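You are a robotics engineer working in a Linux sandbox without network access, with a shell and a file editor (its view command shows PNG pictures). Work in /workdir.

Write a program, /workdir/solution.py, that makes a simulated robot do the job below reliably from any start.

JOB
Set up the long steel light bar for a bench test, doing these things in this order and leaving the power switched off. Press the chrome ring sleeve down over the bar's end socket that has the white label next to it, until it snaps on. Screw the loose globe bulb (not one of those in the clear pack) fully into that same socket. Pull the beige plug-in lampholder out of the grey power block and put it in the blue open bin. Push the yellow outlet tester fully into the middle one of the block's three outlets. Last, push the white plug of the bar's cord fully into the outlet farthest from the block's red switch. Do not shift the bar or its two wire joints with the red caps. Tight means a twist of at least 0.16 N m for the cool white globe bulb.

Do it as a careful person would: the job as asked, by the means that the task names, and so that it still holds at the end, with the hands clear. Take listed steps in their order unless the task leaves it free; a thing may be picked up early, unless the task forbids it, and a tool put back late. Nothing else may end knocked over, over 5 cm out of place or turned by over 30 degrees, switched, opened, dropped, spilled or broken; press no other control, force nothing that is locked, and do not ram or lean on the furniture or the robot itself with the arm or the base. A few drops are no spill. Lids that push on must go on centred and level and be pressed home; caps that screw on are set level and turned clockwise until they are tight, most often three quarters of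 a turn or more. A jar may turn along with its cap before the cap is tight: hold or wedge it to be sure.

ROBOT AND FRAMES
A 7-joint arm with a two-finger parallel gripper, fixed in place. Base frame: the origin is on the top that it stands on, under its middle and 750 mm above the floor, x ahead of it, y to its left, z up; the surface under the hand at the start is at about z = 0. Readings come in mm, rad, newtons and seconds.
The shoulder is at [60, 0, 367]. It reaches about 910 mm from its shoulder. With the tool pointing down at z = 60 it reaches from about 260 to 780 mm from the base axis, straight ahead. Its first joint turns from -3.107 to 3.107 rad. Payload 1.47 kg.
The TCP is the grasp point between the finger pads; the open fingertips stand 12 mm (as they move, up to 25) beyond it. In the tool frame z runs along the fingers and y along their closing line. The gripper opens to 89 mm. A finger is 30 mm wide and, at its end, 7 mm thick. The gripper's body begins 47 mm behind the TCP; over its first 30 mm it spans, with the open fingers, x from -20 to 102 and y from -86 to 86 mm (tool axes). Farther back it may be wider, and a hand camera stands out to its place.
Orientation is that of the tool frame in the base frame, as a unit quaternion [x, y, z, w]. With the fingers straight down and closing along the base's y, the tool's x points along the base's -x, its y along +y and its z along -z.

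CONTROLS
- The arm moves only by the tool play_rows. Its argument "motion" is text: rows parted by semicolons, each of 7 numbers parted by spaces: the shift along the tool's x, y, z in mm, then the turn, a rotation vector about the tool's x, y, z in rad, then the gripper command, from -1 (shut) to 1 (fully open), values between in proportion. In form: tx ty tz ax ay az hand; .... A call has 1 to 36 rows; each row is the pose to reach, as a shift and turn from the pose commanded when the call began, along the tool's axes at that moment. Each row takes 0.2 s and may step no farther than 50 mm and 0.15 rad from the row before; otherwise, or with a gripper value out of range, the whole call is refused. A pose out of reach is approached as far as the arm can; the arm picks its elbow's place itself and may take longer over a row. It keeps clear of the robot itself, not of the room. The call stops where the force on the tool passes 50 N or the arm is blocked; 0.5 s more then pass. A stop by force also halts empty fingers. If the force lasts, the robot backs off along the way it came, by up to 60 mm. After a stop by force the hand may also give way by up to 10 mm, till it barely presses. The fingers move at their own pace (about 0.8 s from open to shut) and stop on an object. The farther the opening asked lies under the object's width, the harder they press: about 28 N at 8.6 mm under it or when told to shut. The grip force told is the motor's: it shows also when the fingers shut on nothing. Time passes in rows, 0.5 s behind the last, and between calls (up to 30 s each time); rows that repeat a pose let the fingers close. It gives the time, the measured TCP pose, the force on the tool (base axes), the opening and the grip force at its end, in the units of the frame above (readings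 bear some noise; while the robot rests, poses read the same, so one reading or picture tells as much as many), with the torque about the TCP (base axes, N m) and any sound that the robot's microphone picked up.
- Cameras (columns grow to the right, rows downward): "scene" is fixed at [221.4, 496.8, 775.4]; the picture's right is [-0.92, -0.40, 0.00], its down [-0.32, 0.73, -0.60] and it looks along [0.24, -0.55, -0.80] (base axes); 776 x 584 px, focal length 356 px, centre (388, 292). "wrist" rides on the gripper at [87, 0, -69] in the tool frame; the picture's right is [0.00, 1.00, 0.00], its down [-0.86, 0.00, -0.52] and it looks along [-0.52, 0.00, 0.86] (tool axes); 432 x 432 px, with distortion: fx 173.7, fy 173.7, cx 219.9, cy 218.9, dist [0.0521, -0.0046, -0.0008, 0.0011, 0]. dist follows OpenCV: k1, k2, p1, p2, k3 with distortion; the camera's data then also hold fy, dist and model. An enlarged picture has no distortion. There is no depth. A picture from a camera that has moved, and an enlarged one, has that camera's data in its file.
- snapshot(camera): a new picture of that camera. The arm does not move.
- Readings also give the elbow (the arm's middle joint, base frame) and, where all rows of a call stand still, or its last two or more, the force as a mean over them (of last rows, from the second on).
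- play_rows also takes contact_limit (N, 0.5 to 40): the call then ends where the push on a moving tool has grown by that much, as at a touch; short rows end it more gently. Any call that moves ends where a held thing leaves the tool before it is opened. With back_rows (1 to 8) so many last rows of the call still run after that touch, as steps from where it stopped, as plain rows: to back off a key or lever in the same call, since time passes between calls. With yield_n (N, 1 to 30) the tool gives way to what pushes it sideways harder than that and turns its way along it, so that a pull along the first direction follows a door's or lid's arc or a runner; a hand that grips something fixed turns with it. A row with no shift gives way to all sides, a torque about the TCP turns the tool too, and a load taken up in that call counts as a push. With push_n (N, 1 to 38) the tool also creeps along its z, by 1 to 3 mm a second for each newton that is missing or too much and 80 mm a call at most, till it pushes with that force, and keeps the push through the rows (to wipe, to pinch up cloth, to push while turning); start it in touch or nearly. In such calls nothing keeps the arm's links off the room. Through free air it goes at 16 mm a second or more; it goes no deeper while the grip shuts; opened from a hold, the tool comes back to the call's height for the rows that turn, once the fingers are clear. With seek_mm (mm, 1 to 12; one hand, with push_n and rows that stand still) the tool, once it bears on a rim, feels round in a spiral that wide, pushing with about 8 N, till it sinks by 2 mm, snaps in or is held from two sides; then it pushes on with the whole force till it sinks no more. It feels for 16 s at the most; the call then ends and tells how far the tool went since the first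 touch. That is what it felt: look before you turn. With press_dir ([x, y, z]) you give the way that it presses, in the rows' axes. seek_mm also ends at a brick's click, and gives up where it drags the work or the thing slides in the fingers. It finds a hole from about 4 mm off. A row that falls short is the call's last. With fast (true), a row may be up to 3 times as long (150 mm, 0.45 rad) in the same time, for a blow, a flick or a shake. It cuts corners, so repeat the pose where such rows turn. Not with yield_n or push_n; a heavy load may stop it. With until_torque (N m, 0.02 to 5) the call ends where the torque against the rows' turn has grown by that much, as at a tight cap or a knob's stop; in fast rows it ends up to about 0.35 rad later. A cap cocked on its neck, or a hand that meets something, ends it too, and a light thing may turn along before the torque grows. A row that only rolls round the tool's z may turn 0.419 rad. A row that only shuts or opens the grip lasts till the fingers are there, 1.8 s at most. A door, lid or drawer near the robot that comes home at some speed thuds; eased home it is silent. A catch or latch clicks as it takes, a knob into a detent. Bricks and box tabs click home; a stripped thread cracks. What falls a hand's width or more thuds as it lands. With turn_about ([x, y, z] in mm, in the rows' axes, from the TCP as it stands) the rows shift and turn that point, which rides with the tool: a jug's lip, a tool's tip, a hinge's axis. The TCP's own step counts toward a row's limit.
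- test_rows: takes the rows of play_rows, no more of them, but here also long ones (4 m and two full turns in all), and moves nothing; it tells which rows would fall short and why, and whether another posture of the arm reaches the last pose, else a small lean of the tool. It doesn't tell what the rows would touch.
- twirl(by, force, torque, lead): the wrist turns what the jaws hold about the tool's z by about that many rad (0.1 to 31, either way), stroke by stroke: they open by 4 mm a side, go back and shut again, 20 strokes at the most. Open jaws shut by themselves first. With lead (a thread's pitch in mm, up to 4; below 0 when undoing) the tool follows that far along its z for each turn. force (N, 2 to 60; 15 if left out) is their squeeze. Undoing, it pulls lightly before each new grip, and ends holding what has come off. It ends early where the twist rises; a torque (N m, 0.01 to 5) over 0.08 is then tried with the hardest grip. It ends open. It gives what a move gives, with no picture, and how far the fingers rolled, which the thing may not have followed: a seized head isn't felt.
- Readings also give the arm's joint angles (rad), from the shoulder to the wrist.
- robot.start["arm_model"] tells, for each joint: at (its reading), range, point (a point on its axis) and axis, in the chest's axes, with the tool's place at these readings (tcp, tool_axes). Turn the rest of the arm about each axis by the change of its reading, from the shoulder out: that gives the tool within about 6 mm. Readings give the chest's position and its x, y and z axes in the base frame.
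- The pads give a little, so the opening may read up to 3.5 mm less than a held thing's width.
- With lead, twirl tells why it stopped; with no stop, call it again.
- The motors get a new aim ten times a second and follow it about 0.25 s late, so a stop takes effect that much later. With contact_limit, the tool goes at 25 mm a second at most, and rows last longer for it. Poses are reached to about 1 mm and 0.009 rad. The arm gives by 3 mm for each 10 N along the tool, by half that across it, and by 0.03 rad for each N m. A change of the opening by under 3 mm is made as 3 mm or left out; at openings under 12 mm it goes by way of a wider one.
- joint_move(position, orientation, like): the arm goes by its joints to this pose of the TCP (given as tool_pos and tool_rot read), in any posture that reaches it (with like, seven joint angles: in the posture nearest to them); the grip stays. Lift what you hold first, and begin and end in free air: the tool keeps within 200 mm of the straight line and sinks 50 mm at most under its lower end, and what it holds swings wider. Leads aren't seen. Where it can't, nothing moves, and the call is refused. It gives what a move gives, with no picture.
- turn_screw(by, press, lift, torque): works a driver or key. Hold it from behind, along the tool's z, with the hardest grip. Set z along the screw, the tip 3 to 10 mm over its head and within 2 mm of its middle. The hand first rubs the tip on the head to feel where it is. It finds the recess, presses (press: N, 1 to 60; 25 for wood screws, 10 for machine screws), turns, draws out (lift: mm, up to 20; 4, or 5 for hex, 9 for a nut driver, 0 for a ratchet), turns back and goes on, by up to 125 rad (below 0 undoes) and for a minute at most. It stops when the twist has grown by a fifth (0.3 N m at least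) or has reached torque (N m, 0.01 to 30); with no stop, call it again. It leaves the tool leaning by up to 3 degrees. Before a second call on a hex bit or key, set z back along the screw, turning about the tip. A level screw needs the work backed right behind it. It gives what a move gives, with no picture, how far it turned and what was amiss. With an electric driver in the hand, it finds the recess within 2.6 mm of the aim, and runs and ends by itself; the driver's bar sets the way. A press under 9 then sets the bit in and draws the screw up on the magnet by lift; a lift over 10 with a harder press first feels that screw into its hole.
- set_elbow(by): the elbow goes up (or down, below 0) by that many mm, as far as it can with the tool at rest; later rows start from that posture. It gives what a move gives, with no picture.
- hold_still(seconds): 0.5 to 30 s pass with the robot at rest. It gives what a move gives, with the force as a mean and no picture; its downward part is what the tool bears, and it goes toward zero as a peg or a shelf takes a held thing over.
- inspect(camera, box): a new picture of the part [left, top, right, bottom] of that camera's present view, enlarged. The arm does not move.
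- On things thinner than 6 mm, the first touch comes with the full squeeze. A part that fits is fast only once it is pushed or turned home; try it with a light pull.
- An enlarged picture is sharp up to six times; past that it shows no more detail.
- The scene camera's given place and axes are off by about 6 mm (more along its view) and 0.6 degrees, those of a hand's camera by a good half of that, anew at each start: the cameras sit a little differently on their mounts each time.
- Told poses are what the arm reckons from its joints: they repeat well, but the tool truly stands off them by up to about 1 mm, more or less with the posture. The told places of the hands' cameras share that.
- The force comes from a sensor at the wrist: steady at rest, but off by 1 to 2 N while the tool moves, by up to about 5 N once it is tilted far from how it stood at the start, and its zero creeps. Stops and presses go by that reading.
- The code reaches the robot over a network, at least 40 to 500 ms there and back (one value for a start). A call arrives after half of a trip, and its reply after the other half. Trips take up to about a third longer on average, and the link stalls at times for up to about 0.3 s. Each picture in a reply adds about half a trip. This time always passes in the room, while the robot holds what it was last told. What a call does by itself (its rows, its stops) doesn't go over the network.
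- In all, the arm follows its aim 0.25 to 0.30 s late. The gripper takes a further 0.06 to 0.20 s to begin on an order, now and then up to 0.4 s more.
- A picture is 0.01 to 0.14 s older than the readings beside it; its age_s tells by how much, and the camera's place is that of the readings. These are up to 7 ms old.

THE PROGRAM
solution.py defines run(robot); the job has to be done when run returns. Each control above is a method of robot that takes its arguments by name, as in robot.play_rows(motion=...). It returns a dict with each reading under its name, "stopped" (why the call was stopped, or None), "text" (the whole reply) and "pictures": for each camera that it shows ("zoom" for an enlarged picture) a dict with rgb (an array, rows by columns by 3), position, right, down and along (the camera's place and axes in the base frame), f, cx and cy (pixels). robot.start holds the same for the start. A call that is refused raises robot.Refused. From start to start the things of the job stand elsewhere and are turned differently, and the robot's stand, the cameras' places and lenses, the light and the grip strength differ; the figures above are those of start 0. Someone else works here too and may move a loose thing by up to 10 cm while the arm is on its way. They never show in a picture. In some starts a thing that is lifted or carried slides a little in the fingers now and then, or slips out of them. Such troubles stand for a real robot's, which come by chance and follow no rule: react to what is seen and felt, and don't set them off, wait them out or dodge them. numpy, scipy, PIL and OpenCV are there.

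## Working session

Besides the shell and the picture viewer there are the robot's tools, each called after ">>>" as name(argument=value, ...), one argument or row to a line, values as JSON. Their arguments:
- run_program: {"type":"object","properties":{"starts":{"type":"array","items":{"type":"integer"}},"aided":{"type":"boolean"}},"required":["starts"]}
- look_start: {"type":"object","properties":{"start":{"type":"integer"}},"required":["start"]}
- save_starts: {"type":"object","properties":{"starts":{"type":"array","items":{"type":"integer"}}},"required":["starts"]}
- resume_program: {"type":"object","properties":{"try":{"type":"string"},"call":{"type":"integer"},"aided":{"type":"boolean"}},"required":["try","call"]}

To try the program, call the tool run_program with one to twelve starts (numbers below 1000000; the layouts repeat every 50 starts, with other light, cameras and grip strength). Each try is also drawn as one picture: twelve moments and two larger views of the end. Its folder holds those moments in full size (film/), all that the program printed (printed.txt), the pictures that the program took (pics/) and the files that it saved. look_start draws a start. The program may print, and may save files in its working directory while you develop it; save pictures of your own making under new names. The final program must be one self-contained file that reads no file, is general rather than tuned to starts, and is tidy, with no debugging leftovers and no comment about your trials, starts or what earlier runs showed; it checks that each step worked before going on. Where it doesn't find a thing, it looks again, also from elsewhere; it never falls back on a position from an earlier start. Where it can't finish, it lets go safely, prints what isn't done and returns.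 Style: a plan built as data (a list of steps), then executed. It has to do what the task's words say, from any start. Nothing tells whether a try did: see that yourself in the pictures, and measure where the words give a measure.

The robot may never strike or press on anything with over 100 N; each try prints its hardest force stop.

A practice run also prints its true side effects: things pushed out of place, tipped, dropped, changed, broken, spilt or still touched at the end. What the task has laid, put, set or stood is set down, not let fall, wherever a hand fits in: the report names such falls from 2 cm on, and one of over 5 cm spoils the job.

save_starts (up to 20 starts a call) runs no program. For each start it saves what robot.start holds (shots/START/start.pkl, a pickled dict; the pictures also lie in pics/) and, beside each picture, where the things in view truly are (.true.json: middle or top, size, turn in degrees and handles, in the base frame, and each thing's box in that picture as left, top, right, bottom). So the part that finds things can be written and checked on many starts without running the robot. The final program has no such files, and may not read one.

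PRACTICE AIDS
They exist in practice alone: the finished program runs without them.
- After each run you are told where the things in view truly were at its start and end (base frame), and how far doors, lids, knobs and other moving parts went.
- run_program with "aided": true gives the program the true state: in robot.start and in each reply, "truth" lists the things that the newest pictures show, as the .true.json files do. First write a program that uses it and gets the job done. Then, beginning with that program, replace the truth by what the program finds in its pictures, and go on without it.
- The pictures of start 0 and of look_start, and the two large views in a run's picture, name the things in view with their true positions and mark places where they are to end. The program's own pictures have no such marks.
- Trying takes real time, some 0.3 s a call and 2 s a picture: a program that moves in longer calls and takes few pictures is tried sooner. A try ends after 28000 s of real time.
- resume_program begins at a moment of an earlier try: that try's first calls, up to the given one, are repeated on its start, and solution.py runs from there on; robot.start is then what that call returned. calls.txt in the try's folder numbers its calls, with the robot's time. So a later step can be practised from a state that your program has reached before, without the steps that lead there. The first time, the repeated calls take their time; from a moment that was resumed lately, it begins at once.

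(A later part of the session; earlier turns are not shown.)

```bash
cd /workdir && cat src/5_bench.py src/6_job.py
```

```text
# ---------------------------------------------------------------- looking, taking and laying down

HOVER = 70.0                # how far a thing is lifted to be carried
Hold = namedtuple("Hold", "pose width opening squeeze penalty")     # pose: the tool's, in the thing's frame

# Furniture and clutter as (low corner, high corner, rounding), from the table under the block's origin.
FURNITURE = {
    "wall": ((440, -2000, 0), (900, 2000, 2000), 0),
    "shelf": ((190, -2000, 640), (900, 2000, 900), 0),
    "brackets": ((300, -2000, 470), (900, 2000, 900), 0),
    "cabinet": ((-400, -1200, 0), (900, -420, 340), 0),
    "mirror": ((320, 170, 0), (900, 1000, 600), 0),
    "lamp": ((142, 801, 400), (142, 1100, 400), 100),
    "dish": ((265, -45, 0), (435, 125, 42), 0),
    "pen": ((85, -90, 0), (105, 80, 19), 0),
    "screwdriver": ((85, -320, 0), (125, -140, 31), 0),
    "block": ((-31, -250, 0), (31, 79, BLOCK_TOP), 0),
}
LOOKOUTS = [(130, -200), (130, 50), (130, 300), (130, 550), (-130, 570), (-40, 300)]
SPARE_PLACES = [(180, 300), (190, 230), (110, 270), (120, 190), (200, 160), (230, 340), (110, 350)]


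def round_holds(height, width, opening, squeeze=0.0, tilts=(0,)):
    """Holds from above for an upright round thing, with the TCP this far over its origin."""
    return [Hold(Pose(height * UP, pointing_down(azimuth, tilt)), width, opening, squeeze, abs(tilt) / 10)
            for tilt in tilts for azimuth in range(0, 360, 20)]


def flat_hold(angle, side, tips, width, opening, roll=0.0, penalty=0.0):
    """A hold across a thing's y, the fingers pointing at an angle from its x toward its z.

    tips is the (x, z) of the fingertips; side puts the camera on one side or the other.
    """
    R = turn([0, 1, 0], -angle)
    pose = Pose((tips[0], 0, tips[1]), axes_from(R[:, 0], side * R[:, 2])).backed(tip_length(width))
    return Hold(Pose(R=turn([1, 0, 0], roll)) @ pose, width, opening, 0.0, penalty)


def taking(grasp):
    """The tool's way to a grasp and up from it."""
    return [grasp.backed(50).raised(60), grasp.backed(50), grasp, grasp.raised(HOVER)]


def leaving(grasp):
    return taking(grasp)[::-1]


def turned(pose, step=20):
    """A pose in all its turns about the upright."""
    return [Pose(pose.p, turn(UP, yaw) @ pose.R) for yaw in range(0, 360, step)]


def rest_of(thing, pose):
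    """Which of its rests a thing is in."""
    return max(thing.rests, key=lambda rest: rest.R[2] @ pose.R[2])


class Bench:
    """The robot at the bench: what it has found there, and how it handles loose things."""

    def __init__(self, robot):
        self.arm = Arm(robot)
        self.eye, self.room = Eye(self.arm), self.arm.room
        self.block = self.floor = self.bar = None
        self.places = {}        # where each loose thing was last seen
        self.load = None        # the thing in the hand,
        self.hold = None        # how it was taken,
        self.held = None        # its pose in the tool frame,
        self.seeming = None     # and how far from that pose the camera showed it

    # Looking

    def go(self, poses):
        """Travels to the best of some (penalty, pose) that the arm finds a way to."""
        for _ in range(3):
            pose, posture = self.arm.choose([(cost, [[pose]], pose) for cost, pose in poses], self.arm.width)
            try:
                return self.arm.travel(pose, posture)
            except OutOfReach:
                poses = [(cost, other) for cost, other in poses if other is not pose]
        raise OutOfReach("there is no way to look at it")

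    def look_at(self, point, distance, slant=10, swing=0):
        """Brings the camera before a point, slanted from the side that lies `swing` off the far one."""
        azimuth = azimuth_of(point - self.arm.kin.shoulder) + swing
        self.go([(abs(aside) / 60 + abs(over) / 15,
                  self.eye.pose_to_see(point, distance, azimuth + aside, slant + over))
                 for aside in (0, 30, -30, 60, -60, 90, -90) for over in (0, 10, 20, -15, -30, -45)])

    def on_bench(self, point):
        x, y, _ = self.floor.local(point)
        return -330 < x < 320 and -420 < y < 720 and self.room.gap_to("stand", point) > 0

    def note(self, thing, pose):
        """Keeps a thing's place, and keeps the arm clear of it."""
        self.places[thing.name] = pose
        self.room.put(thing.name, pose, *thing.bulk)

    def find(self, thing, near):
        """Where a loose thing lies: sought where it was last seen, or near a point, then everywhere."""
        last = self.places.get(thing.name)
        if last and (pose := self.examine(thing, last.p)):
            return pose
        start = near if last is None else last.p
        lookouts = sorted((self.floor([x, y, 0]) for x, y in LOOKOUTS), key=lambda point: norm(point - start))
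        for centre in [start, *lookouts]:
            centre = np.r_[centre[:2], thing.rests[0].p[2]]
            try:
                self.look_at(centre, 300)
                views = [self.eye.zoom(centre, 140)] if thing.colour is BRASS else [self.eye.wide()]
                for match in search(thing, views, centre, 280, self.on_bench)[:2]:
                    pose = self.examine(thing, match.pose.p) if match.score > 0.6 * thing.least else None
                    if pose:
                        return pose
            except OutOfReach:
                continue
        raise Trouble(f"the {thing.name} is not to be found")

    def examine(self, thing, point):
        """A close look from above at what may be the thing; gives its pose or None."""
        for _ in range(2):
            self.look_at(point, 130 + 1.5 * thing.radius, slant=0)
            best = best_of(search(thing, [self.eye.zoom(point, thing.radius + 25)], point, 20, self.on_bench))
            if best.score < thing.least:
                break
            if norm((best.pose.p - point)[:2]) < 22:
                self.note(thing, best.pose)
                return best.pose
            point = best.pose.p
        return None

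    def track(self, thing, pose):
        """The thing's exact pose if it still lies about there, else None."""
        twist = 0 if thing.colour is None else 8
        view = self.eye.zoom(pose.p, thing.radius + 5)
        best = fit(thing.outline, [view], pose, (4, 4, 0, 0, 0, twist), 1.5, keep=2)[0]
        if best.score < thing.least:
            return None
        self.note(thing, best.pose)
        return best.pose

    # Taking

    def pick(self, thing, holds):
        """Goes to a thing at its noted place and shuts the fingers on it, in the best of some holds."""
        arm, pose = self.arm, self.places[thing.name]
        hold, posture = arm.choose([(hold.penalty, [taking(pose @ hold.pose)], hold) for hold in holds],
                                   holds[0].opening, skip=[thing.name])
        self.hold = hold
        arm.travel(taking(pose @ hold.pose)[0], posture)
        arm.grip(hold.opening)
        for stop in 0, 1:
            arm.line(taking(pose @ hold.pose)[stop])
            pose = self.track(thing, pose)
            if pose is None:
                raise Moved(f"the {thing.name} is no longer where it was")
        way = taking(pose @ hold.pose)
        arm.settle(way[1])
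        if arm.line(way[2], stride=8, touch=5) and norm(arm.pose.p - way[2].p) > 3:
            arm.line(way[1])
            raise Moved(f"the fingers met something on the way to the {thing.name}")
        if abs(arm.grip(hold.squeeze) - hold.width) > 4:
            arm.grip(hold.opening)
            arm.line(way[1])
            raise Moved(f"the fingers did not shut on the {thing.name}")
        self.room.remove(thing.name)
        self.load, self.hold = thing, hold._replace(width=arm.width)
        self.held = hold.pose.inverse().moved((pose.p - (arm.pose @ hold.pose.inverse()).p) @ arm.pose.R * (1, 0, 1))

    def still_held(self):
        """Tells whether the thing is still in the hand; if not, notes where it was lost."""
        if self.load and self.arm.width < self.hold.width - 4:
            below = (self.arm.pose @ self.held).p * (1, 1, 0)
            self.places[self.load.name], self.load = self.load.rests[0].moved(below), None
        return self.load is not None

    def check_hold(self):
        name = self.load.name
        if not self.still_held():
            raise Trouble(f"the {name} slipped out of the fingers")

    def lift(self, height=HOVER):
        self.arm.line(self.arm.pose.raised(height), stride=20)
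        self.check_hold()

    def see_held(self):
        """The pose in the tool frame that the held thing seems to have, or None."""
        thing, tool = self.load, self.arm.pose
        view = self.eye.zoom(tool(self.held.p), thing.radius + 5)
        view.clear[:] = 1       # what lies between the fingers is never hidden by them
        reach = 0 if thing.colour is None else 8, 1, 10, 0, 0 if thing is BULB else 15, 0
        upright = axes_from(-UP, np.cross(UP, tool.R[:, 1]))
        best = fit(thing.outline, [view], tool @ self.held, reach, 1.5, axes=upright)[0]
        return tool.inverse() @ best.pose if best.score > 0.8 * thing.least else None

    def memorise_hold(self):
        """Notes how the thing looks in the fingers before it is lifted."""
        self.seeming = self.held.inverse() @ (self.see_held() or self.held)

    def follow_slide(self):
        """Takes into account how the thing has slid in the fingers since then."""
        seen = self.see_held()
        if seen is None:
            raise Trouble(f"the {self.load.name} does not sit well in the fingers")
        now = seen @ self.seeming.inverse()
        if norm(now.p - self.held.p) > 2 or now.angle_to(self.held) > 3.5:
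            self.held = now

    # Laying down

    def tool_for(self, pose):
        """The tool's pose that puts the held thing in this pose."""
        return pose @ self.held.inverse()

    def carry(self, targets, then=lambda pose: [], skip=()):
        """Takes the held thing over the best of some (penalty, pose), and gives that pose.

        `then` gives further ways of the tool that have to be open with the thing there.
        """
        options = [(cost, [leaving(self.tool_for(pose)), *then(pose)], pose) for cost, pose in targets]
        pose, posture = self.arm.choose(options, self.hold.opening, skip)
        self.arm.travel(self.tool_for(pose).raised(HOVER), posture)
        self.check_hold()
        return pose

    def line_up(self, pose, height):
        """Holds the thing exactly this far over a pose."""
        self.arm.line(self.tool_for(pose).raised(height + 10), stride=20, touch=4)
        self.check_hold()
        self.follow_slide()
        self.arm.line(self.tool_for(pose).raised(height), stride=10, touch=3)
        self.arm.settle(self.tool_for(pose).raised(height))

    def touch_down(self, pose, force=2.5, beyond=10):
        """Lowers the thing till it bears; gives how far over the pose that is."""
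        tool = self.tool_for(pose)
        self.arm.line(tool.raised(-beyond), stride=2, touch=force)
        self.check_hold()
        return self.arm.pose.p[2] - tool.p[2]

    def let_go(self):
        """Opens the fingers and draws them back and up; gives the pose that the thing was left in."""
        arm, pose = self.arm, self.arm.pose @ self.held
        arm.grip(self.hold.opening)
        self.note(self.load, pose)
        self.load = None
        for stop in leaving(arm.pose)[2:]:
            arm.line(stop, stride=25)
        return pose

    def spare_poses(self, rest):
        """Poses in a rest on the free part of the table, as (penalty, pose)."""
        places = [self.floor([x, y, 0]) for x, y in SPARE_PLACES]
        free = [place for place in places if self.room.gaps(place[None], skip=["table"])[0] > 55]
        return [(i / 5, pose) for i, place in enumerate(free) for pose in turned(rest.moved(place), 30)]

    def lay(self, rest, next_holds=()):
        """Sets the held thing down on a free place, so that one can take it in the next hold."""
        thing = self.load
        pose = self.carry(self.spare_poses(rest), lambda pose: [taking(pose @ hold.pose) for hold in next_holds[:1]])
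        self.arm.line(self.tool_for(pose).raised(20), stride=20, touch=4)
        self.touch_down(pose)
        left = self.let_go()
        self.note(thing, Pose(np.r_[left.p[:2], pose.p[2]], pose.R))


# ---------------------------------------------------------------- the job

SLEEVE_HOLDS = round_holds(11, 49.5, 66, tilts=(0, 10, 20, 30))
BULB_HOLDS = round_holds(5, 76.5, FULL_OPENING, squeeze=70)
LAMPHOLDER_HOLDS = round_holds(-11, 35, 52)
BULB_PITCH = 3.6
BULB_TWIST = 0.26           # N m; well over what counts as tight


def tester_holds(angle, tips, roll=0.0, sides=(-1,)):
    """Holds of the tester; rolled by a quarter turn, they go across its thinner way."""
    width = 27 if roll % 180 else 31
    return [flat_hold(angle, side, tips, width, width + 22, roll) for side in sides]


def in_outlet(y, front, facing):
    """The pose, in the block's frame, of a thing whose point `front` is pushed home onto an outlet."""
    return Pose((0, y, 0), axes_from(np.array([facing, 0.0, 0.0]), -UP)) @ Pose(-np.array(front))


class Job(Bench):
    """The steps of the job. Each raises Trouble unless it has seen or felt that it worked."""

    def __init__(self, robot):
        super().__init__(robot)
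        self.blows = self.pulls = 0
        self.bulb_set = self.lampholder_out = False

    def survey(self):
        """Finds the block and the bar from high above, and learns how the camera sits."""
        arm, views = self.arm, []
        self.room.put("things", Pose(), (150, -900, 0), (900, 900, 130))
        self.room.put("shelf", Pose(), (380, -900, 640), (900, 900, 900))
        sweep = [-50, 10, 65] if azimuth_of(arm.pose.p) < 10 else [65, 10, -50]
        block = bar = Match(None, 0.0)
        for count, azimuth in enumerate([*sweep, 90, 40, -20, -80], 1):
            place = arm.kin.shoulder * (1, 1, 0) + 334 * level(azimuth) + 311 * UP
            self.go([(0, Pose(place, pointing_down(azimuth, 15)))])
            views.append(self.eye.wide())
            if count >= 3:
                block = search_block(views)
                if block.score > 0.35:
                    self.set_block(block.pose)
                    bar = search_bar(views, self.on_bench)
                    if bar.score > 0.25:
                        break
        else:
            raise Trouble("the power block and the light bar are not both to be found")
        self.set_bar(bar.pose)
        self.room.put("things", self.floor, (90, -420, 0), (320, 720, 100))

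    def set_block(self, pose):
        self.block, self.floor = pose, standing(*pose.p[:2], 0, pose.yaw)
        for name, solid in FURNITURE.items():
            self.room.put(name, self.floor, *solid)
        self.note(LAMPHOLDER, LAMPHOLDER.rests[0].moved(self.floor([0, -OUTLET_PITCH, 0])))

    def set_bar(self, pose):
        self.bar = pose
        self.room.put("bar", pose, (-53, -23.5, -RIM_HEIGHT), (53, 460, 20 - RIM_HEIGHT))
        self.room.put("sockets", pose, (-10, 0, -RIM_HEIGHT), (10, 440, -10), 10)

    def learn_mount(self):
        """Looks at the two free outlets from five sides, which fixes their place and the camera's mount."""
        middle, views, poses = self.block([0, OUTLET_PITCH / 2, 0]), [], []
        for distance, slant, swing in (260, 20, 0), (190, 30, 70), (170, 10, 0), (190, 30, -70), (260, 35, 130):
            try:
                self.look_at(middle, distance, slant, swing)
            except OutOfReach:
                continue
            view = self.eye.zoom(middle, 60)
            match = fit(OUTLETS, [view], poses[-1] if poses else self.block, (12, 12, 2, 0, 0, 2), 1.5)[0]
            if match.score > 0.4:
                views.append(view), poses.append(match.pose)
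        if len(views) < 3:
            raise Trouble("the outlets are not clearly seen")
        self.eye.mount, block = calibrate(OUTLETS, views, poses, BLOCK_TOP)
        self.set_block(block)

    def find_loose_things(self):
        """Finds what stands about, so that the hand can go low round it."""
        self.find(BIN, self.floor([200, -30, 0]))
        self.find(TESTER, self.floor([100, 150, 0]))
        self.find(BULB, self.bar([120, -120, 0]))
        self.room.remove("things")

    def find_socket(self):
        """The exact place of the labelled socket, from close above."""
        self.look_at(self.bar.p, 190)
        view = self.eye.zoom(self.bar.p, 45)
        match = fit(SOCKET, [view], self.bar, (15, 15, 0, 0, 0, 0), 1.5)[0]
        if match.score < 0.3:
            raise Trouble("the socket is not clearly seen")
        self.set_bar(match.pose)
        return match.pose.p

    def fetch(self, thing, holds, near):
        """Finds a thing and lifts it, following it if it is moved meanwhile."""
        for _ in range(4):
            self.find(thing, near)
            try:
                self.pick(thing, holds)
            except Moved as trouble:
                print(trouble)
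                across = self.hold.pose.R[:, 1]
                holds = [hold._replace(penalty=hold.penalty + abs(hold.pose.R[:, 1] @ across)) for hold in holds]
                continue
            self.memorise_hold()
            return self.lift()
        raise Trouble(f"the {thing.name} could not be taken")

    def press_sleeve(self):
        arm = self.arm
        socket = self.find_socket()
        self.fetch(SLEEVE, SLEEVE_HOLDS, socket)
        seat = self.carry([(0, pose) for pose in turned(Pose(socket + 2.5 * UP))], skip=["sockets", "bar"])
        self.line_up(seat, 26)
        arm.listen()
        if self.touch_down(seat, force=3) > 6:
            raise Trouble("the sleeve caught on the socket's rim")
        # The snap takes more force than the fingers can keep up, so the push is a brisk one.
        run_up, follow = (50, 24) if self.blows else (16, 20)
        self.blows += 1
        if not arm.heard("snap"):
            arm.line(arm.pose.raised(run_up), stride=10)
            self.check_hold()
            arm.nudge(-(run_up + follow) * UP, fast=run_up + follow > 50)
        if not arm.heard("snap"):
            raise Trouble("the sleeve did not snap on")
        self.let_go()
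        self.note(SLEEVE, seat)

    def set_bulb(self):
        socket = self.find_socket()
        self.fetch(BULB, BULB_HOLDS, socket)
        seat = self.carry([(0, pose) for pose in turned(Pose(socket + 44.5 * UP))])
        self.line_up(seat, 25)
        if self.touch_down(seat, force=3) > 6:
            raise Trouble("the bulb did not go into the socket")
        self.arm.nudge(-UP)
        self.roll(min(2.5, 2.7 - self.arm.q[6]), 0.2, lead=BULB_PITCH, until_torque=0.1)
        self.let_go()

    def tighten_bulb(self):
        arm = self.arm
        centre = np.r_[self.bar.p[:2], self.places[BULB.name].p[2]]
        grasps = turned(Pose(centre + 5 * UP, pointing_down(0)))
        grasp, posture = arm.choose([(0, [taking(grasp)], grasp) for grasp in grasps], FULL_OPENING, [BULB.name])
        arm.travel(taking(grasp)[0], posture)
        arm.line(grasp, stride=10, touch=5)
        total = 0.0
        for _ in range(10):
            arm.grip(FULL_OPENING)
            self.roll(-1.8 - arm.q[6], 0.4)
            arm.settle(Pose(centre + 5 * UP, pointing_down(arm.pose.yaw)))
            arm.grip(70)
            idle, begun = arm.moment[2], arm.q[6]
            arm.nudge(-0.8 * UP)
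            stopped = self.roll(3.6, 0.12, lead=BULB_PITCH, until_torque=0.1)
            while stopped and arm.q[6] < 2.8 and abs(arm.moment[2] - idle) < BULB_TWIST:
                self.roll(0.05, 0.05, lead=BULB_PITCH)
            total += arm.q[6] - begun
            centre[2] -= (arm.q[6] - begun) * BULB_PITCH / (2 * np.pi)
            if abs(arm.moment[2] - idle) >= BULB_TWIST:
                break
        else:
            raise Trouble("the bulb does not get tight")
        print("bulb turned by", total)
        arm.grip(FULL_OPENING)
        arm.line(arm.pose.raised(100), stride=25)
        self.note(BULB, Pose(centre))

    def roll(self, angle, stride, lead=0.0, **options):
        """Turns the tool about its own axis by so many rad, going down a thread of this lead."""
        angles = np.linspace(0, angle, int(abs(angle) / stride - 1e-6) + 2)[1:]
        return self.arm.play([(0, 0, a * lead / (2 * np.pi), 0, 0, a) for a in angles], **options)

    def bin_lampholder(self):
        arm = self.arm
        self.find(BIN, self.floor([200, -30, 0]))
        self.pick(LAMPHOLDER, LAMPHOLDER_HOLDS)
        arm.listen()
        arm.line(arm.pose.raised(40), stride=20)
        self.check_hold()
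        if not arm.heard("pop"):
            raise Trouble("the lampholder did not come out")
        self.lift(40)
        place = self.places[BIN.name]
        seat = self.carry([(0, Pose(place.p - 14 * UP, place.R @ turn(UP, 90 + flip - self.hold.pose.yaw + 90))) for flip in (0, 180)], skip=[BIN.name])
        if self.track(BIN, place) is None:
            raise Trouble("the bin has moved")
        arm.line(self.tool_for(seat).raised(20), stride=10, touch=4)
        self.touch_down(seat)
        self.let_go()

    def plug_tester(self):
        near = self.floor([100, 150, 0])
        stand_up = {LABEL_UP: 0, TESTER.rests[3]: -90, TESTER.rests[4]: 90}
        turn_over, plug_in = tester_holds(123, (-16, -1.5)), tester_holds(29, (-4, -1.5))
        pose = self.find(TESTER, near)
        for _ in range(12):
            rest = rest_of(TESTER, pose)
            roll = stand_up.get(rest, 180)
            if rest is LABEL_DOWN:
                holds, goal, after = plug_in, None, None
            elif rest is ON_ITS_END:
                holds, goal, after = turn_over, LABEL_DOWN, plug_in
            else:
                holds, goal, after = tester_holds(-147, (-16, 1.5), roll), ON_ITS_END, turn_over
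            try:
                try:
                    self.pick(TESTER, holds)
                except OutOfReach:
                    above = tester_holds(180, (-16, 0), sides=(1, -1)) if rest is ON_ITS_END else tester_holds(-90, (-12, -9), roll, (1, -1))
                    goal, after = rest, holds
                    self.pick(TESTER, above)
            except Moved as trouble:
                print(trouble)
                pose = self.find(TESTER, near)
                continue
            if goal is None:
                self.memorise_hold()
                self.lift()
                break
            self.lift()
            self.lay(goal, after)
            pose = self.places[TESTER.name]
        else:
            raise Trouble("the tester could not be turned over")
        seat = self.block @ in_outlet(0, (17.5, 0, -2.5), -1)
        self.start_in_outlet(seat, 18.5)
        self.press_home(TESTER, seat, 36)

    def start_in_outlet(self, seat, prongs):
        """Puts the held thing's prongs into an outlet, far enough for it to stand there."""
        arm = self.arm
        self.carry([(0, seat)], skip=["block"])
        self.line_up(seat, prongs + 6)
        arm.listen()
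        if self.touch_down(seat, force=3, beyond=0) > prongs - 3:
            arm.play(np.zeros((3, 6)), push_n=10, seek_mm=5, press_dir=(-UP @ arm.pose.R).tolist())
        arm.press(13)
        height = arm.pose.p[2] - self.tool_for(seat).p[2]
        print("started at", height)
        arm.nudge(3 * UP)
        if height > prongs - 5:
            raise Trouble(f"the {self.load.name} did not find the slots")
        self.let_go()

    def press_home(self, thing, seat, back):
        """Presses on the back of a thing that stands in an outlet till it snaps in."""
        arm = self.arm
        if arm.heard("snap"):
            return
        top = Pose(seat([-back, 0, 0]) + tip_length(0) * UP, pointing_down(0))
        tool, posture = arm.choose([(0, [[tool.raised(50), tool]], tool) for tool in turned(top)], 0, [thing.name])
        arm.grip(0)
        arm.travel(tool.raised(50), posture)
        arm.settle(tool.raised(50))
        arm.line(tool.raised(-3), stride=4, touch=3)
        arm.press(46)
        print("pressed to", arm.pose.p[2] - tool.p[2])
        arm.line(tool.raised(60), stride=10)
        if not arm.heard("snap"):
            raise Trouble(f"the {thing.name} did not snap in")
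        self.note(thing, seat)

    def recover(self):
        """After trouble: lays down what is still held, and brings the open hand up."""
        arm = self.arm
        if self.still_held():
            arm.line(arm.pose.raised(max(0.0, 110 - (arm.pose @ self.held).p[2])), stride=10)
            self.lay(rest_of(self.load, arm.pose @ self.held))
        else:
            arm.line(arm.pose.raised(max(0.0, 170 - arm.pose.p[2])), stride=15)


Step = namedtuple("Step", "title action tries")


def build_plan(job):
    return [
        Step("find the power block and the light bar", job.survey, 2),
        Step("measure the outlets", job.learn_mount, 2),
        Step("find the bin, the tester and the bulb", job.find_loose_things, 2),
        Step("press the sleeve onto the labelled socket", job.press_sleeve, 6),
        Step("set the bulb in that socket", job.set_bulb, 5),
        Step("screw the bulb tight", job.tighten_bulb, 3),
        Step("move the lampholder from the block to the bin", job.bin_lampholder, 5),
        Step("push the tester into the middle outlet", job.plug_tester, 5),
    ]


def carry_out(job, step):
    """Does a step, with its further tries; tells whether it is done."""
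    for _ in range(step.tries):
        try:
            step.action()
            return True
        except Trouble as trouble:
            print(f"While trying to {step.title}: {trouble}.")
        try:
            job.recover()
        except Trouble as trouble:
            print(f"While clearing up: {trouble}.")
    return False


def run(robot):
    job = Job(robot)
    plan = build_plan(job)
    for index, step in enumerate(plan):
        if not carry_out(job, step):
            print("Not done:", "; ".join(left.title for left in plan[index:]))
            return
    print("The job is done.")
```

```bash
cd /workdir && cat src/3_eye.py src/4_things.py
```

```text
# ---------------------------------------------------------------- outlines
# A part of an outline takes camera places (n, 3) in the thing's frame and gives
# edge points (n, m, 3), the edges' directions there and which of them count.

def drawn(points, directions):
    def part(eyes):
        shape = (len(eyes), len(points), 3)
        return np.broadcast_to(points, shape), np.broadcast_to(directions, shape), np.ones(shape[:2], bool)
    return part


def segment(a, b, count):
    points = np.linspace(a, b, 2 * count + 1)[1::2]
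    return drawn(points, np.tile(unit(np.subtract(b, a)), (count, 1)))


def ring(centre, radius, count):
    outward = np.array([level(angle) for angle in np.arange(count) * 360 / count])
    return drawn(centre + radius * outward, np.cross(UP, outward))


def rectangle(centre, half_x, half_y, count, corner=0.0):
    """The four sides of a level rectangle, short of its rounded corners."""
    x, y = half_x - corner, half_y - corner
    return [segment(np.add(centre, a), np.add(centre, b), count) for side in (1, -1) for a, b in (
        ((side * half_x, -y, 0), (side * half_x, y, 0)), ((-x, side * half_y, 0), (x, side * half_y, 0)))]


def ball(radius, count):
    angles = (np.arange(count) * 2 * np.pi / count)[:, None]

    def part(eyes):
        distance = np.maximum(norm(eyes, axis=1), 1.1 * radius)[:, None, None]
        toward = eyes[:, None] / distance
        u = unit(np.cross(toward, [0.1, 1, 0]))
        outward = u * np.cos(angles) + np.cross(toward, u) * np.sin(angles)
        near = radius / distance
        points = radius * (near * toward + np.sqrt(1 - near ** 2) * outward)
        return points, np.cross(toward, outward), np.ones(points.shape[:2], bool)
    return part


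def brick(low, high, rounding, spacing):
    """The silhouette of a box with rounded edges; a rod is a box that is all rounding."""
    low, high = np.add(low, rounding), np.subtract(high, rounding)
    points, directions, faces = [], [], []
    for axis in np.nonzero(high - low > 1)[0]:
        others = np.eye(3)[[axis - 1, axis - 2]]
        for signs in grid((1, -1), (1, -1)):
            normals = others * signs[:, None]
            count = max(1, round((high - low)[axis] / spacing))
            for place in np.linspace(low[axis], high[axis], 2 * count + 1)[1::2]:
                point = np.where(normals.sum(axis=0) > 0, high, low)
                point[axis] = place
                points.append(point), directions.append(np.eye(3)[axis]), faces.append(normals)
    points, directions, faces = np.array(points), np.array(directions), np.array(faces)

    def part(eyes):
        sight = eyes[:, None] - points
        outward = unit(np.cross(sight, directions))
        outward *= np.sign((outward * faces.sum(axis=1)).sum(axis=2, keepdims=True))
        grazed = (sight * faces[:, 0]).sum(axis=2) * (sight * faces[:, 1]).sum(axis=2) < 0
        return points + rounding * outward, np.broadcast_to(directions, sight.shape), grazed
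    return part


class Outline:
    """The edges that a thing shows. `core` is a box inside it that hides what lies behind."""

    def __init__(self, parts, size, core=None, tinted=False):
        self.parts, self.size, self.core, self.tinted = parts, size, core, tinted

    def seen_from(self, eyes):
        points, directions, shown = (np.concatenate(arrays, axis=1)
                                     for arrays in zip(*(part(eyes) for part in self.parts)))
        if self.core is not None:
            sight = eyes[:, None] - points + 1e-6
            a, b = ((np.array(corner) - points) / sight for corner in self.core)
            shown = shown & (np.maximum(np.minimum(a, b).max(axis=2), 0) > np.maximum(a, b).min(axis=2))
        return points, directions, shown


# ---------------------------------------------------------------- pictures

class View:
    """A picture with its camera; `mount` corrects the camera's told place on the tool."""

    def __init__(self, picture, tool, width, mount):
        self.rgb, self.tool, self.width = picture["rgb"], tool, width
        axes = np.column_stack([picture["right"], picture["down"], picture["along"]])
        self.told = tool.inverse() @ Pose(picture["position"], axes)
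        self.focal = np.array([picture["f"], picture.get("fy", picture["f"])])
        self.centre = np.array([picture["cx"], picture["cy"]]) - 0.5
        self.distortion = np.array(picture.get("dist", np.zeros(5)), float)
        self.set_mount(mount)
        self.clear = self.clear_of_hand()
        self.fields = {}

    def set_mount(self, mount):
        self.camera = self.tool @ mount @ self.told

    def project(self, points):
        """Pixel places of points; those behind the camera land far outside."""
        local = self.camera.local(points)
        depth = np.maximum(local[..., 2], 1e-3)
        x, y = np.clip(local[..., 0] / depth, -2, 2), np.clip(local[..., 1] / depth, -2, 2)
        k1, k2, p1, p2, _ = self.distortion
        r = x * x + y * y
        gain = 1 + k1 * r + k2 * r * r
        return self.centre + self.focal * np.stack([x * gain + 2 * p1 * x * y + p2 * (r + 2 * x * x),
                                                    y * gain + 2 * p2 * x * y + p1 * (r + 2 * y * y)], axis=-1)

    def clear_of_hand(self):
        """1 where the picture shows the room, 0 where the gripper is in the way."""
        clear = np.ones(self.rgb.shape[:2], np.float32)
        half, tip = self.width / 2, tip_length(self.width)
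        pieces = [grid((-30, 28), (-62, 62), (-70, -46))]
        for side in 1, -1:
            pieces.append(grid((-16, 16), side * (half + np.array([-1, 13])), (tip + 1.5, tip - 40)))
            pieces.append(np.vstack([grid((-17, 17), side * (half + np.array([2, 26])), (tip - 32, tip - 55)),
                                     grid((-17, 17), side * np.array([20, half + 45]), (-60,))]))
        for piece in pieces:
            cv2.fillConvexPoly(clear, cv2.convexHull(self.project(self.tool(piece)).astype(np.int32)), 0)
        return clear

    def logs(self, blur):
        return cv2.GaussianBlur(np.log(self.rgb.astype(np.float32) + 14), (0, 0), blur)

    def edges(self, tinted, spread):
        """How clearly an edge runs through each pixel, as a vector at twice the edge's angle."""
        if (tinted, spread) not in self.fields:
            if spread:
                field = cv2.GaussianBlur(self.edges(tinted, 0), (0, 0), spread) * np.hypot(1, spread / 1.5)
                field[..., 2] = self.clear
            else:
                blur = 0.8 if self.distortion.any() else 1.3
                logs = self.logs(blur)
                if tinted:
                    logs = logs - 0.85 * logs.mean(axis=2, keepdims=True)
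                dy, dx = np.gradient(logs, axis=(0, 1))
                xx, yy, xy = (dx * dx).sum(axis=2), (dy * dy).sum(axis=2), (dx * dy).sum(axis=2)
                scale = cv2.dilate(xx + yy, np.ones((5, 5))) + 5 * np.median(xx + yy) + 1e-6
                field = np.dstack([(yy - xx) / scale, -2 * xy / scale, np.ones_like(xx)]) * self.clear[..., None]
            self.fields[tinted, spread] = field.astype(np.float32)
        return self.fields[tinted, spread]

    def agreement(self, outline, places, rotations, slack):
        """For each trial pose: the edge strength along the outline, its length in view and in all."""
        eyes = np.einsum("nji,nj->ni", rotations, self.camera.p - places)
        points, directions, shown = outline.seen_from(eyes)
        turned = rotations.transpose(0, 2, 1)
        points = points @ turned + places[:, None]
        pixels = self.project(points)
        dx, dy = np.moveaxis(unit(self.project(points + 0.1 * directions @ turned) - pixels), 2, 0)
        spread = slack * self.focal[0] / np.median(norm(eyes, axis=1))
        field = self.edges(outline.tinted, 0 if spread < 0.6 else 2 ** (round(2 * np.log2(spread)) / 2))
        field = cv2.remap(field, pixels.astype(np.float32), None, cv2.INTER_LINEAR)
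        weight = shown * field[..., 2]
        strength = field[..., 0] * (dx * dx - dy * dy) + field[..., 1] * 2 * dx * dy
        return (strength * weight).sum(axis=1), weight.sum(axis=1), shown.sum(axis=1)

    def from_above(self, image, centre, span, pitch):
        """An image of this view laid out on a level square round centre, and each cell's place."""
        steps = np.arange(-span, span + pitch, pitch)
        places = centre + np.dstack(np.meshgrid(steps, steps, [0.0], indexing="ij"))
        return cv2.remap(image, self.project(places).astype(np.float32), None, cv2.INTER_LINEAR), places

    def patches(self, colour, centre, span):
        """The middles of the patches of a colour at centre's height, largest first."""
        logs = self.logs(0.7)
        tints = np.dstack([logs[..., 0] - logs[..., 1], logs[..., 1] - logs[..., 2]])
        tints -= np.clip(np.median(tints, axis=(0, 1)), -0.1, 0.1)
        coloured = np.all((tints > colour.low) & (tints < colour.high), axis=2) * self.clear
        pitch = span / 200
        cells, places = self.from_above(coloured, centre, span, pitch)
        labels, count = ndimage.label(ndimage.binary_dilation(cells > 0.5, iterations=int(colour.gap / pitch) + 1))
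        labels[cells <= 0.5] = 0
        areas = np.bincount(labels.ravel(), minlength=count + 1)[1:] * pitch ** 2
        return [places[labels == i + 1].mean(axis=0) for i in np.argsort(-areas) if colour.least < areas[i] < colour.most]


Match = namedtuple("Match", "pose score")


def scores_of(outline, views, places, rotations, slack):
    scores = []
    for first in range(0, len(places), 2000):
        batch = slice(first, first + 2000)
        strength, seen, whole = np.sum([view.agreement(outline, places[batch], rotations[batch], slack)
                                        for view in views], axis=0)
        scores.append(strength / np.maximum(seen, 0.6 * whole / len(views) + 1e-6))
    return np.concatenate(scores)


def fit(outline, views, guess, reach, step, finest=0.1, axes=np.eye(3), keep=4):
    """The poses near a guess at which an outline lies best on the pictures' edges, best first.

    reach gives how far to search along and about the three axes; the search
    starts with trials `step` apart and narrows down on the `keep` best.
    """
    scale = np.repeat([1, np.radians(1) * outline.size], 3)
    reach = np.array(reach, float) * scale
    free = reach > 0
    trials = grid(*(np.arange(-np.ceil(r / step), np.ceil(r / step) + 1) * step for r in reach))
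    around = grid(*((-1, 0, 1) if f else (0,) for f in free))

    def rated(trials):
        places = guess.p + trials[:, :3] @ axes.T
        rotations = Rotation.from_rotvec(trials[:, 3:] @ axes.T / outline.size).as_matrix() @ guess.R
        return scores_of(outline, views, places, rotations, max(0.55 * step, 0.2)), places, rotations

    scores, leaders = rated(trials)[0], []
    while len(leaders) < keep and scores.max() > -np.inf:
        leaders.append(trials[scores.argmax()])
        scores[np.abs(trials - leaders[-1]).max(axis=1) < 2.5 * step] = -np.inf
    leaders = np.array(leaders)
    while step > finest:
        step /= 2
        for _ in range(6):
            trials = leaders[:, None] + step * around
            best = rated(trials.reshape(-1, 6))[0].reshape(len(leaders), -1).argmax(axis=1)
            leaders = trials[np.arange(len(leaders)), best]
            if not around[best].any():
                break
    scores, places, rotations = rated(leaders)
    return [Match(Pose(places[i], rotations[i]), scores[i]) for i in np.argsort(-scores)]


def best_of(matches):
    return max(matches, key=lambda match: match.score, default=Match(None, 0.0))


class Eye:
    """The hand camera."""

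    def __init__(self, arm):
        self.arm, self.mount = arm, Pose()
        self.lens = self.view_of(arm.robot.start, "wrist")

    def view_of(self, reply, name):
        return View(reply["pictures"][name], self.arm.pose, self.arm.width, self.mount)

    def wide(self):
        return self.view_of(self.arm.robot.snapshot(camera="wrist"), "wrist")

    def zoom(self, point, radius):
        """An enlarged picture of what lies within radius of a point."""
        self.lens.tool = self.arm.pose
        self.lens.set_mount(self.mount)
        size = self.lens.rgb.shape[0]
        middle = self.lens.project(point)
        half = np.clip(self.lens.focal[0] * radius / max(self.lens.camera.local(point)[2], 1), 36, size / 2)
        u, v = np.clip(middle, half, size - half)
        box = [int(u - half), int(v - half), int(u + half), int(v + half)]
        return self.view_of(self.arm.robot.inspect(camera="wrist", box=box), "zoom")

    def pose_to_see(self, point, distance, azimuth, slant=0.0):
        """The tool pose from which the camera looks at a point, slanted from azimuth's side."""
        told = self.lens.told
        inward = np.degrees(np.arctan2(-told.R[0, 2], told.R[2, 2]))
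        R = pointing_down(azimuth, inward - slant)
        return Pose(point - R @ told([0, 0, distance]), R)


def calibrate(outline, views, poses, height):
    """The camera's mount, and the place of a flat thing at this height, that make all views agree.

    poses tells where the thing seems to be in each view.
    """
    marks = outline.seen_from(1000 * UP[None])[0][0]
    seen = [view.project(pose(marks)) for view, pose in zip(views, poses)]
    pivot = Pose(views[0].told.p)

    def unpack(x):
        mount = pivot @ Pose(x[:3], Rotation.from_rotvec(x[3:6], degrees=True).as_matrix()) @ pivot.inverse()
        return mount, standing(*x[6:])

    def misses(x):
        mount, pose = unpack(x)
        out = [x[:3] / 4, x[3:6] / 0.5, [(x[8] - height) / 0.5]]
        for view, pixels in zip(views, seen):
            view.set_mount(mount)
            millimetres = norm(view.camera.p - pose.p) / view.focal[0]
            out.append((view.project(pose(marks)) - pixels).ravel() * millimetres / np.sqrt(len(marks)) / 0.15)
        return np.concatenate(out)

    return unpack(optimize.least_squares(misses, np.r_[np.zeros(6), poses[0].p, poses[0].yaw]).x)


# ---------------------------------------------------------------- the things
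# Block: origin on the middle outlet's face, y away from the red switch, earth holes toward -x.
# Bar: origin in the rim of the labelled socket, y along the bar, the label toward -x.
# Tester and plug: x along the prongs, which lie side by side along y; the earth pin is toward z.
# Sleeve and lampholder: origin in the upper rim. Bulb: in the globe's middle. Bin: in its rim.

BLOCK_TOP = 40.0
OUTLET_PITCH = 50.0
SWITCH = np.array([0.0, -147.0, 0.0])
RIM_HEIGHT = 41.5

# Bounds of log(red / green) and log(green / blue), of a patch's area, and the gap that it bridges.
Colour = namedtuple("Colour", "low high least most gap")
RED = Colour((0.45, -0.3), (3, 0.4), 100, 1500, 0)
YELLOW = Colour((0.02, 0.3), (0.55, 3), 150, 5000, 6)
BLUE = Colour((-3, -3), (-0.05, -0.2), 4000, 50000, 4)
BRASS = Colour((0.02, 0.25), (0.5, 3), 4, 300, 7)

# rests: the ways it can lie on the table; radius: its size; least: the score that proves it is there;
# bulk: the corners and rounding of a box that holds it.
Thing = namedtuple("Thing", "name outline rests colour radius least bulk")


def outlet(y):
    return [*rectangle((0, y, 0), 18, 18, 4, corner=6), ring((-11.5, y, 0), 2.4, 8),
            *(part for side in (1, -1) for part in rectangle((0, y + side * 6.35, 0), 3.75, 1.1, 2))]


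def blades(root, z):
    return [brick((root, y - 0.75, z - 3.2), (root + 16, y + 0.75, z + 3.2), 0.3, 3) for y in (-6.35, 6.35)]


def lying(roll, height):
    return Pose(height * UP, turn([1, 0, 0], roll))


OUTLETS = Outline([*outlet(0), *outlet(OUTLET_PITCH)], 50)
BLOCK_FROM_SWITCH = Outline([*rectangle(-SWITCH, 18, 18, 3, corner=5),
                             *rectangle(-SWITCH + (0, OUTLET_PITCH, 0), 18, 18, 3, corner=5),
                             *rectangle(-SWITCH + (0, -85, 0), 31, 164, 8, corner=4)], 200)
SOCKET = Outline([ring((0, 0, 0), 17.3, 20), ring((0, 0, 0), 14.5, 32)], 17)
BAR = Outline([ring((0, 0, 0), 14.5, 14), ring((0, 145, 0), 15, 8),
               *rectangle((-28.3, 39.5, 2 - RIM_HEIGHT), 14.2, 25, 6),
               segment((-50, -23.5, 2 - RIM_HEIGHT), (50, -23.5, 2 - RIM_HEIGHT), 6),
               *(segment((x, -23, -30), (x, 130, -30), 6) for x in (-53, 53))], 90)

SLEEVE = Thing("sleeve", Outline([ring((0, 0, 0), 24.2, 40), ring((0, 0, -21), 24, 14)], 25),
               [Pose(22 * UP)], None, 30, 0.3, ((-24, -24, -22), (24, 24, 0), 0))
BULB = Thing("bulb", Outline([ball(38, 48)], 38), [Pose(61.5 * UP)], None, 45, 0.3, ((0, 0, -30), (0, 0, 0), 38))
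LAMPHOLDER = Thing("lampholder", Outline([ring((0, 0, 0), 17.3, 24), ring((0, 0, 0), 14, 24)], 17),
                   [Pose(81 * UP)], None, 25, 0.25, ((-18, -18, -57), (18, 18, 0), 0))
BIN = Thing("bin", Outline([brick((-52, -80, -75), (52, 80, 0), 3, 12)], 90, tinted=True),
            [Pose(75 * UP)], BLUE, 110, 0.25, ((-53, -83, -75), (53, 83, 0), 0))

LABEL_UP, LABEL_DOWN = lying(0, 13.5), lying(180, 13.5)
ON_ITS_END = Pose(36 * UP, turn([0, 1, 0], -90))
TESTER = Thing("tester", Outline(
    [brick((-33, -15.5, -13.5), (17.5, 15.5, 13.5), 2.5, 3), *rectangle((-7.6, 0, 13.5), 18.1, 13, 6),
     *blades(17.5, -2.5), brick((15.5, -2.05, 6.95), (36, 2.05, 11.05), 2.05, 2)],
    30, core=((-32, -14.5, -12.5), (16.5, 14.5, 12.5)), tinted=True),
    [LABEL_UP, LABEL_DOWN, ON_ITS_END, lying(90, 15.5), lying(-90, 15.5)],
    YELLOW, 45, 0.3, ((-36, -16, -14), (36, 16, 14), 0))
PLUG = Thing("plug", Outline(
    [*blades(9, 0), brick((-9.5, -11.7, -7.5), (7, 11.7, 7.5), 2, 3), brick((6.3, -13.7, -8), (9, 13.7, 8), 1, 4),
     brick((-25, -7.5, -5), (-11, 7.5, 5), 2, 4)], 22, core=((-9, -10.5, -6.5), (8.5, 10.5, 6.5))),
    [lying(0, 8)], BRASS, 35, 0.25, ((-25, -14, -8), (25, 14, 8), 0))


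def search(thing, views, centre, span, allowed):
    """The matches of a thing that rests on the table within span of centre: one for each place, best first."""
    pixel = norm(views[0].camera.p - centre) / views[0].focal[0]
    step = np.clip(2 * pixel, thing.radius / 12, thing.radius / 7)
    matches = []
    for rest in thing.rests:
        middle = Pose(np.r_[centre[:2], rest.p[2]], rest.R)
        if thing.colour is None:
            matches += fit(thing.outline, views, middle, (span, span, 0, 0, 0, 0), step, step / 12, keep=8)
            continue
        seeds = [seed for view in views for seed in view.patches(thing.colour, middle.p, span + thing.radius)]
        near = thing.radius * (0.7 if thing.colour is BRASS else 0.35)
        for seed in list(filter(allowed, seeds))[:4]:
            matches += fit(thing.outline, views, Pose(seed, rest.R), (near, near, 0, 0, 0, 180), step, step / 12)
    matches = sorted((match for match in matches if allowed(match.pose.p)), key=lambda match: -match.score)
    return [match for i, match in enumerate(matches)
            if all(norm(match.pose.p - better.pose.p) > thing.radius for better in matches[:i])]


def search_block(views):
    """The block, sought round every red patch that could be its switch."""
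    matches = [match for view in views for seed in view.patches(RED, np.r_[view.camera.p[:2], BLOCK_TOP], 450)
               for match in fit(BLOCK_FROM_SWITCH, [view], Pose(seed), (10, 10, 0, 0, 0, 180), 6, 0.5, keep=2)]
    best = best_of(matches)
    return Match(best.pose and best.pose @ Pose(-SWITCH), best.score)


def search_bar(views, allowed):
    """The bar's labelled end, sought round everything that looks like a socket."""
    matches = []
    for view in views:
        below = Pose(np.r_[view.camera.p[:2], RIM_HEIGHT])
        for socket in fit(SOCKET, [view], below, (340, 340, 0, 0, 0, 0), 5, 1, keep=10):
            if allowed(socket.pose.p):
                matches += fit(BAR, [view], socket.pose, (3, 3, 0, 0, 0, 180), 4, 0.5, keep=2)
    return best_of(matches)
```

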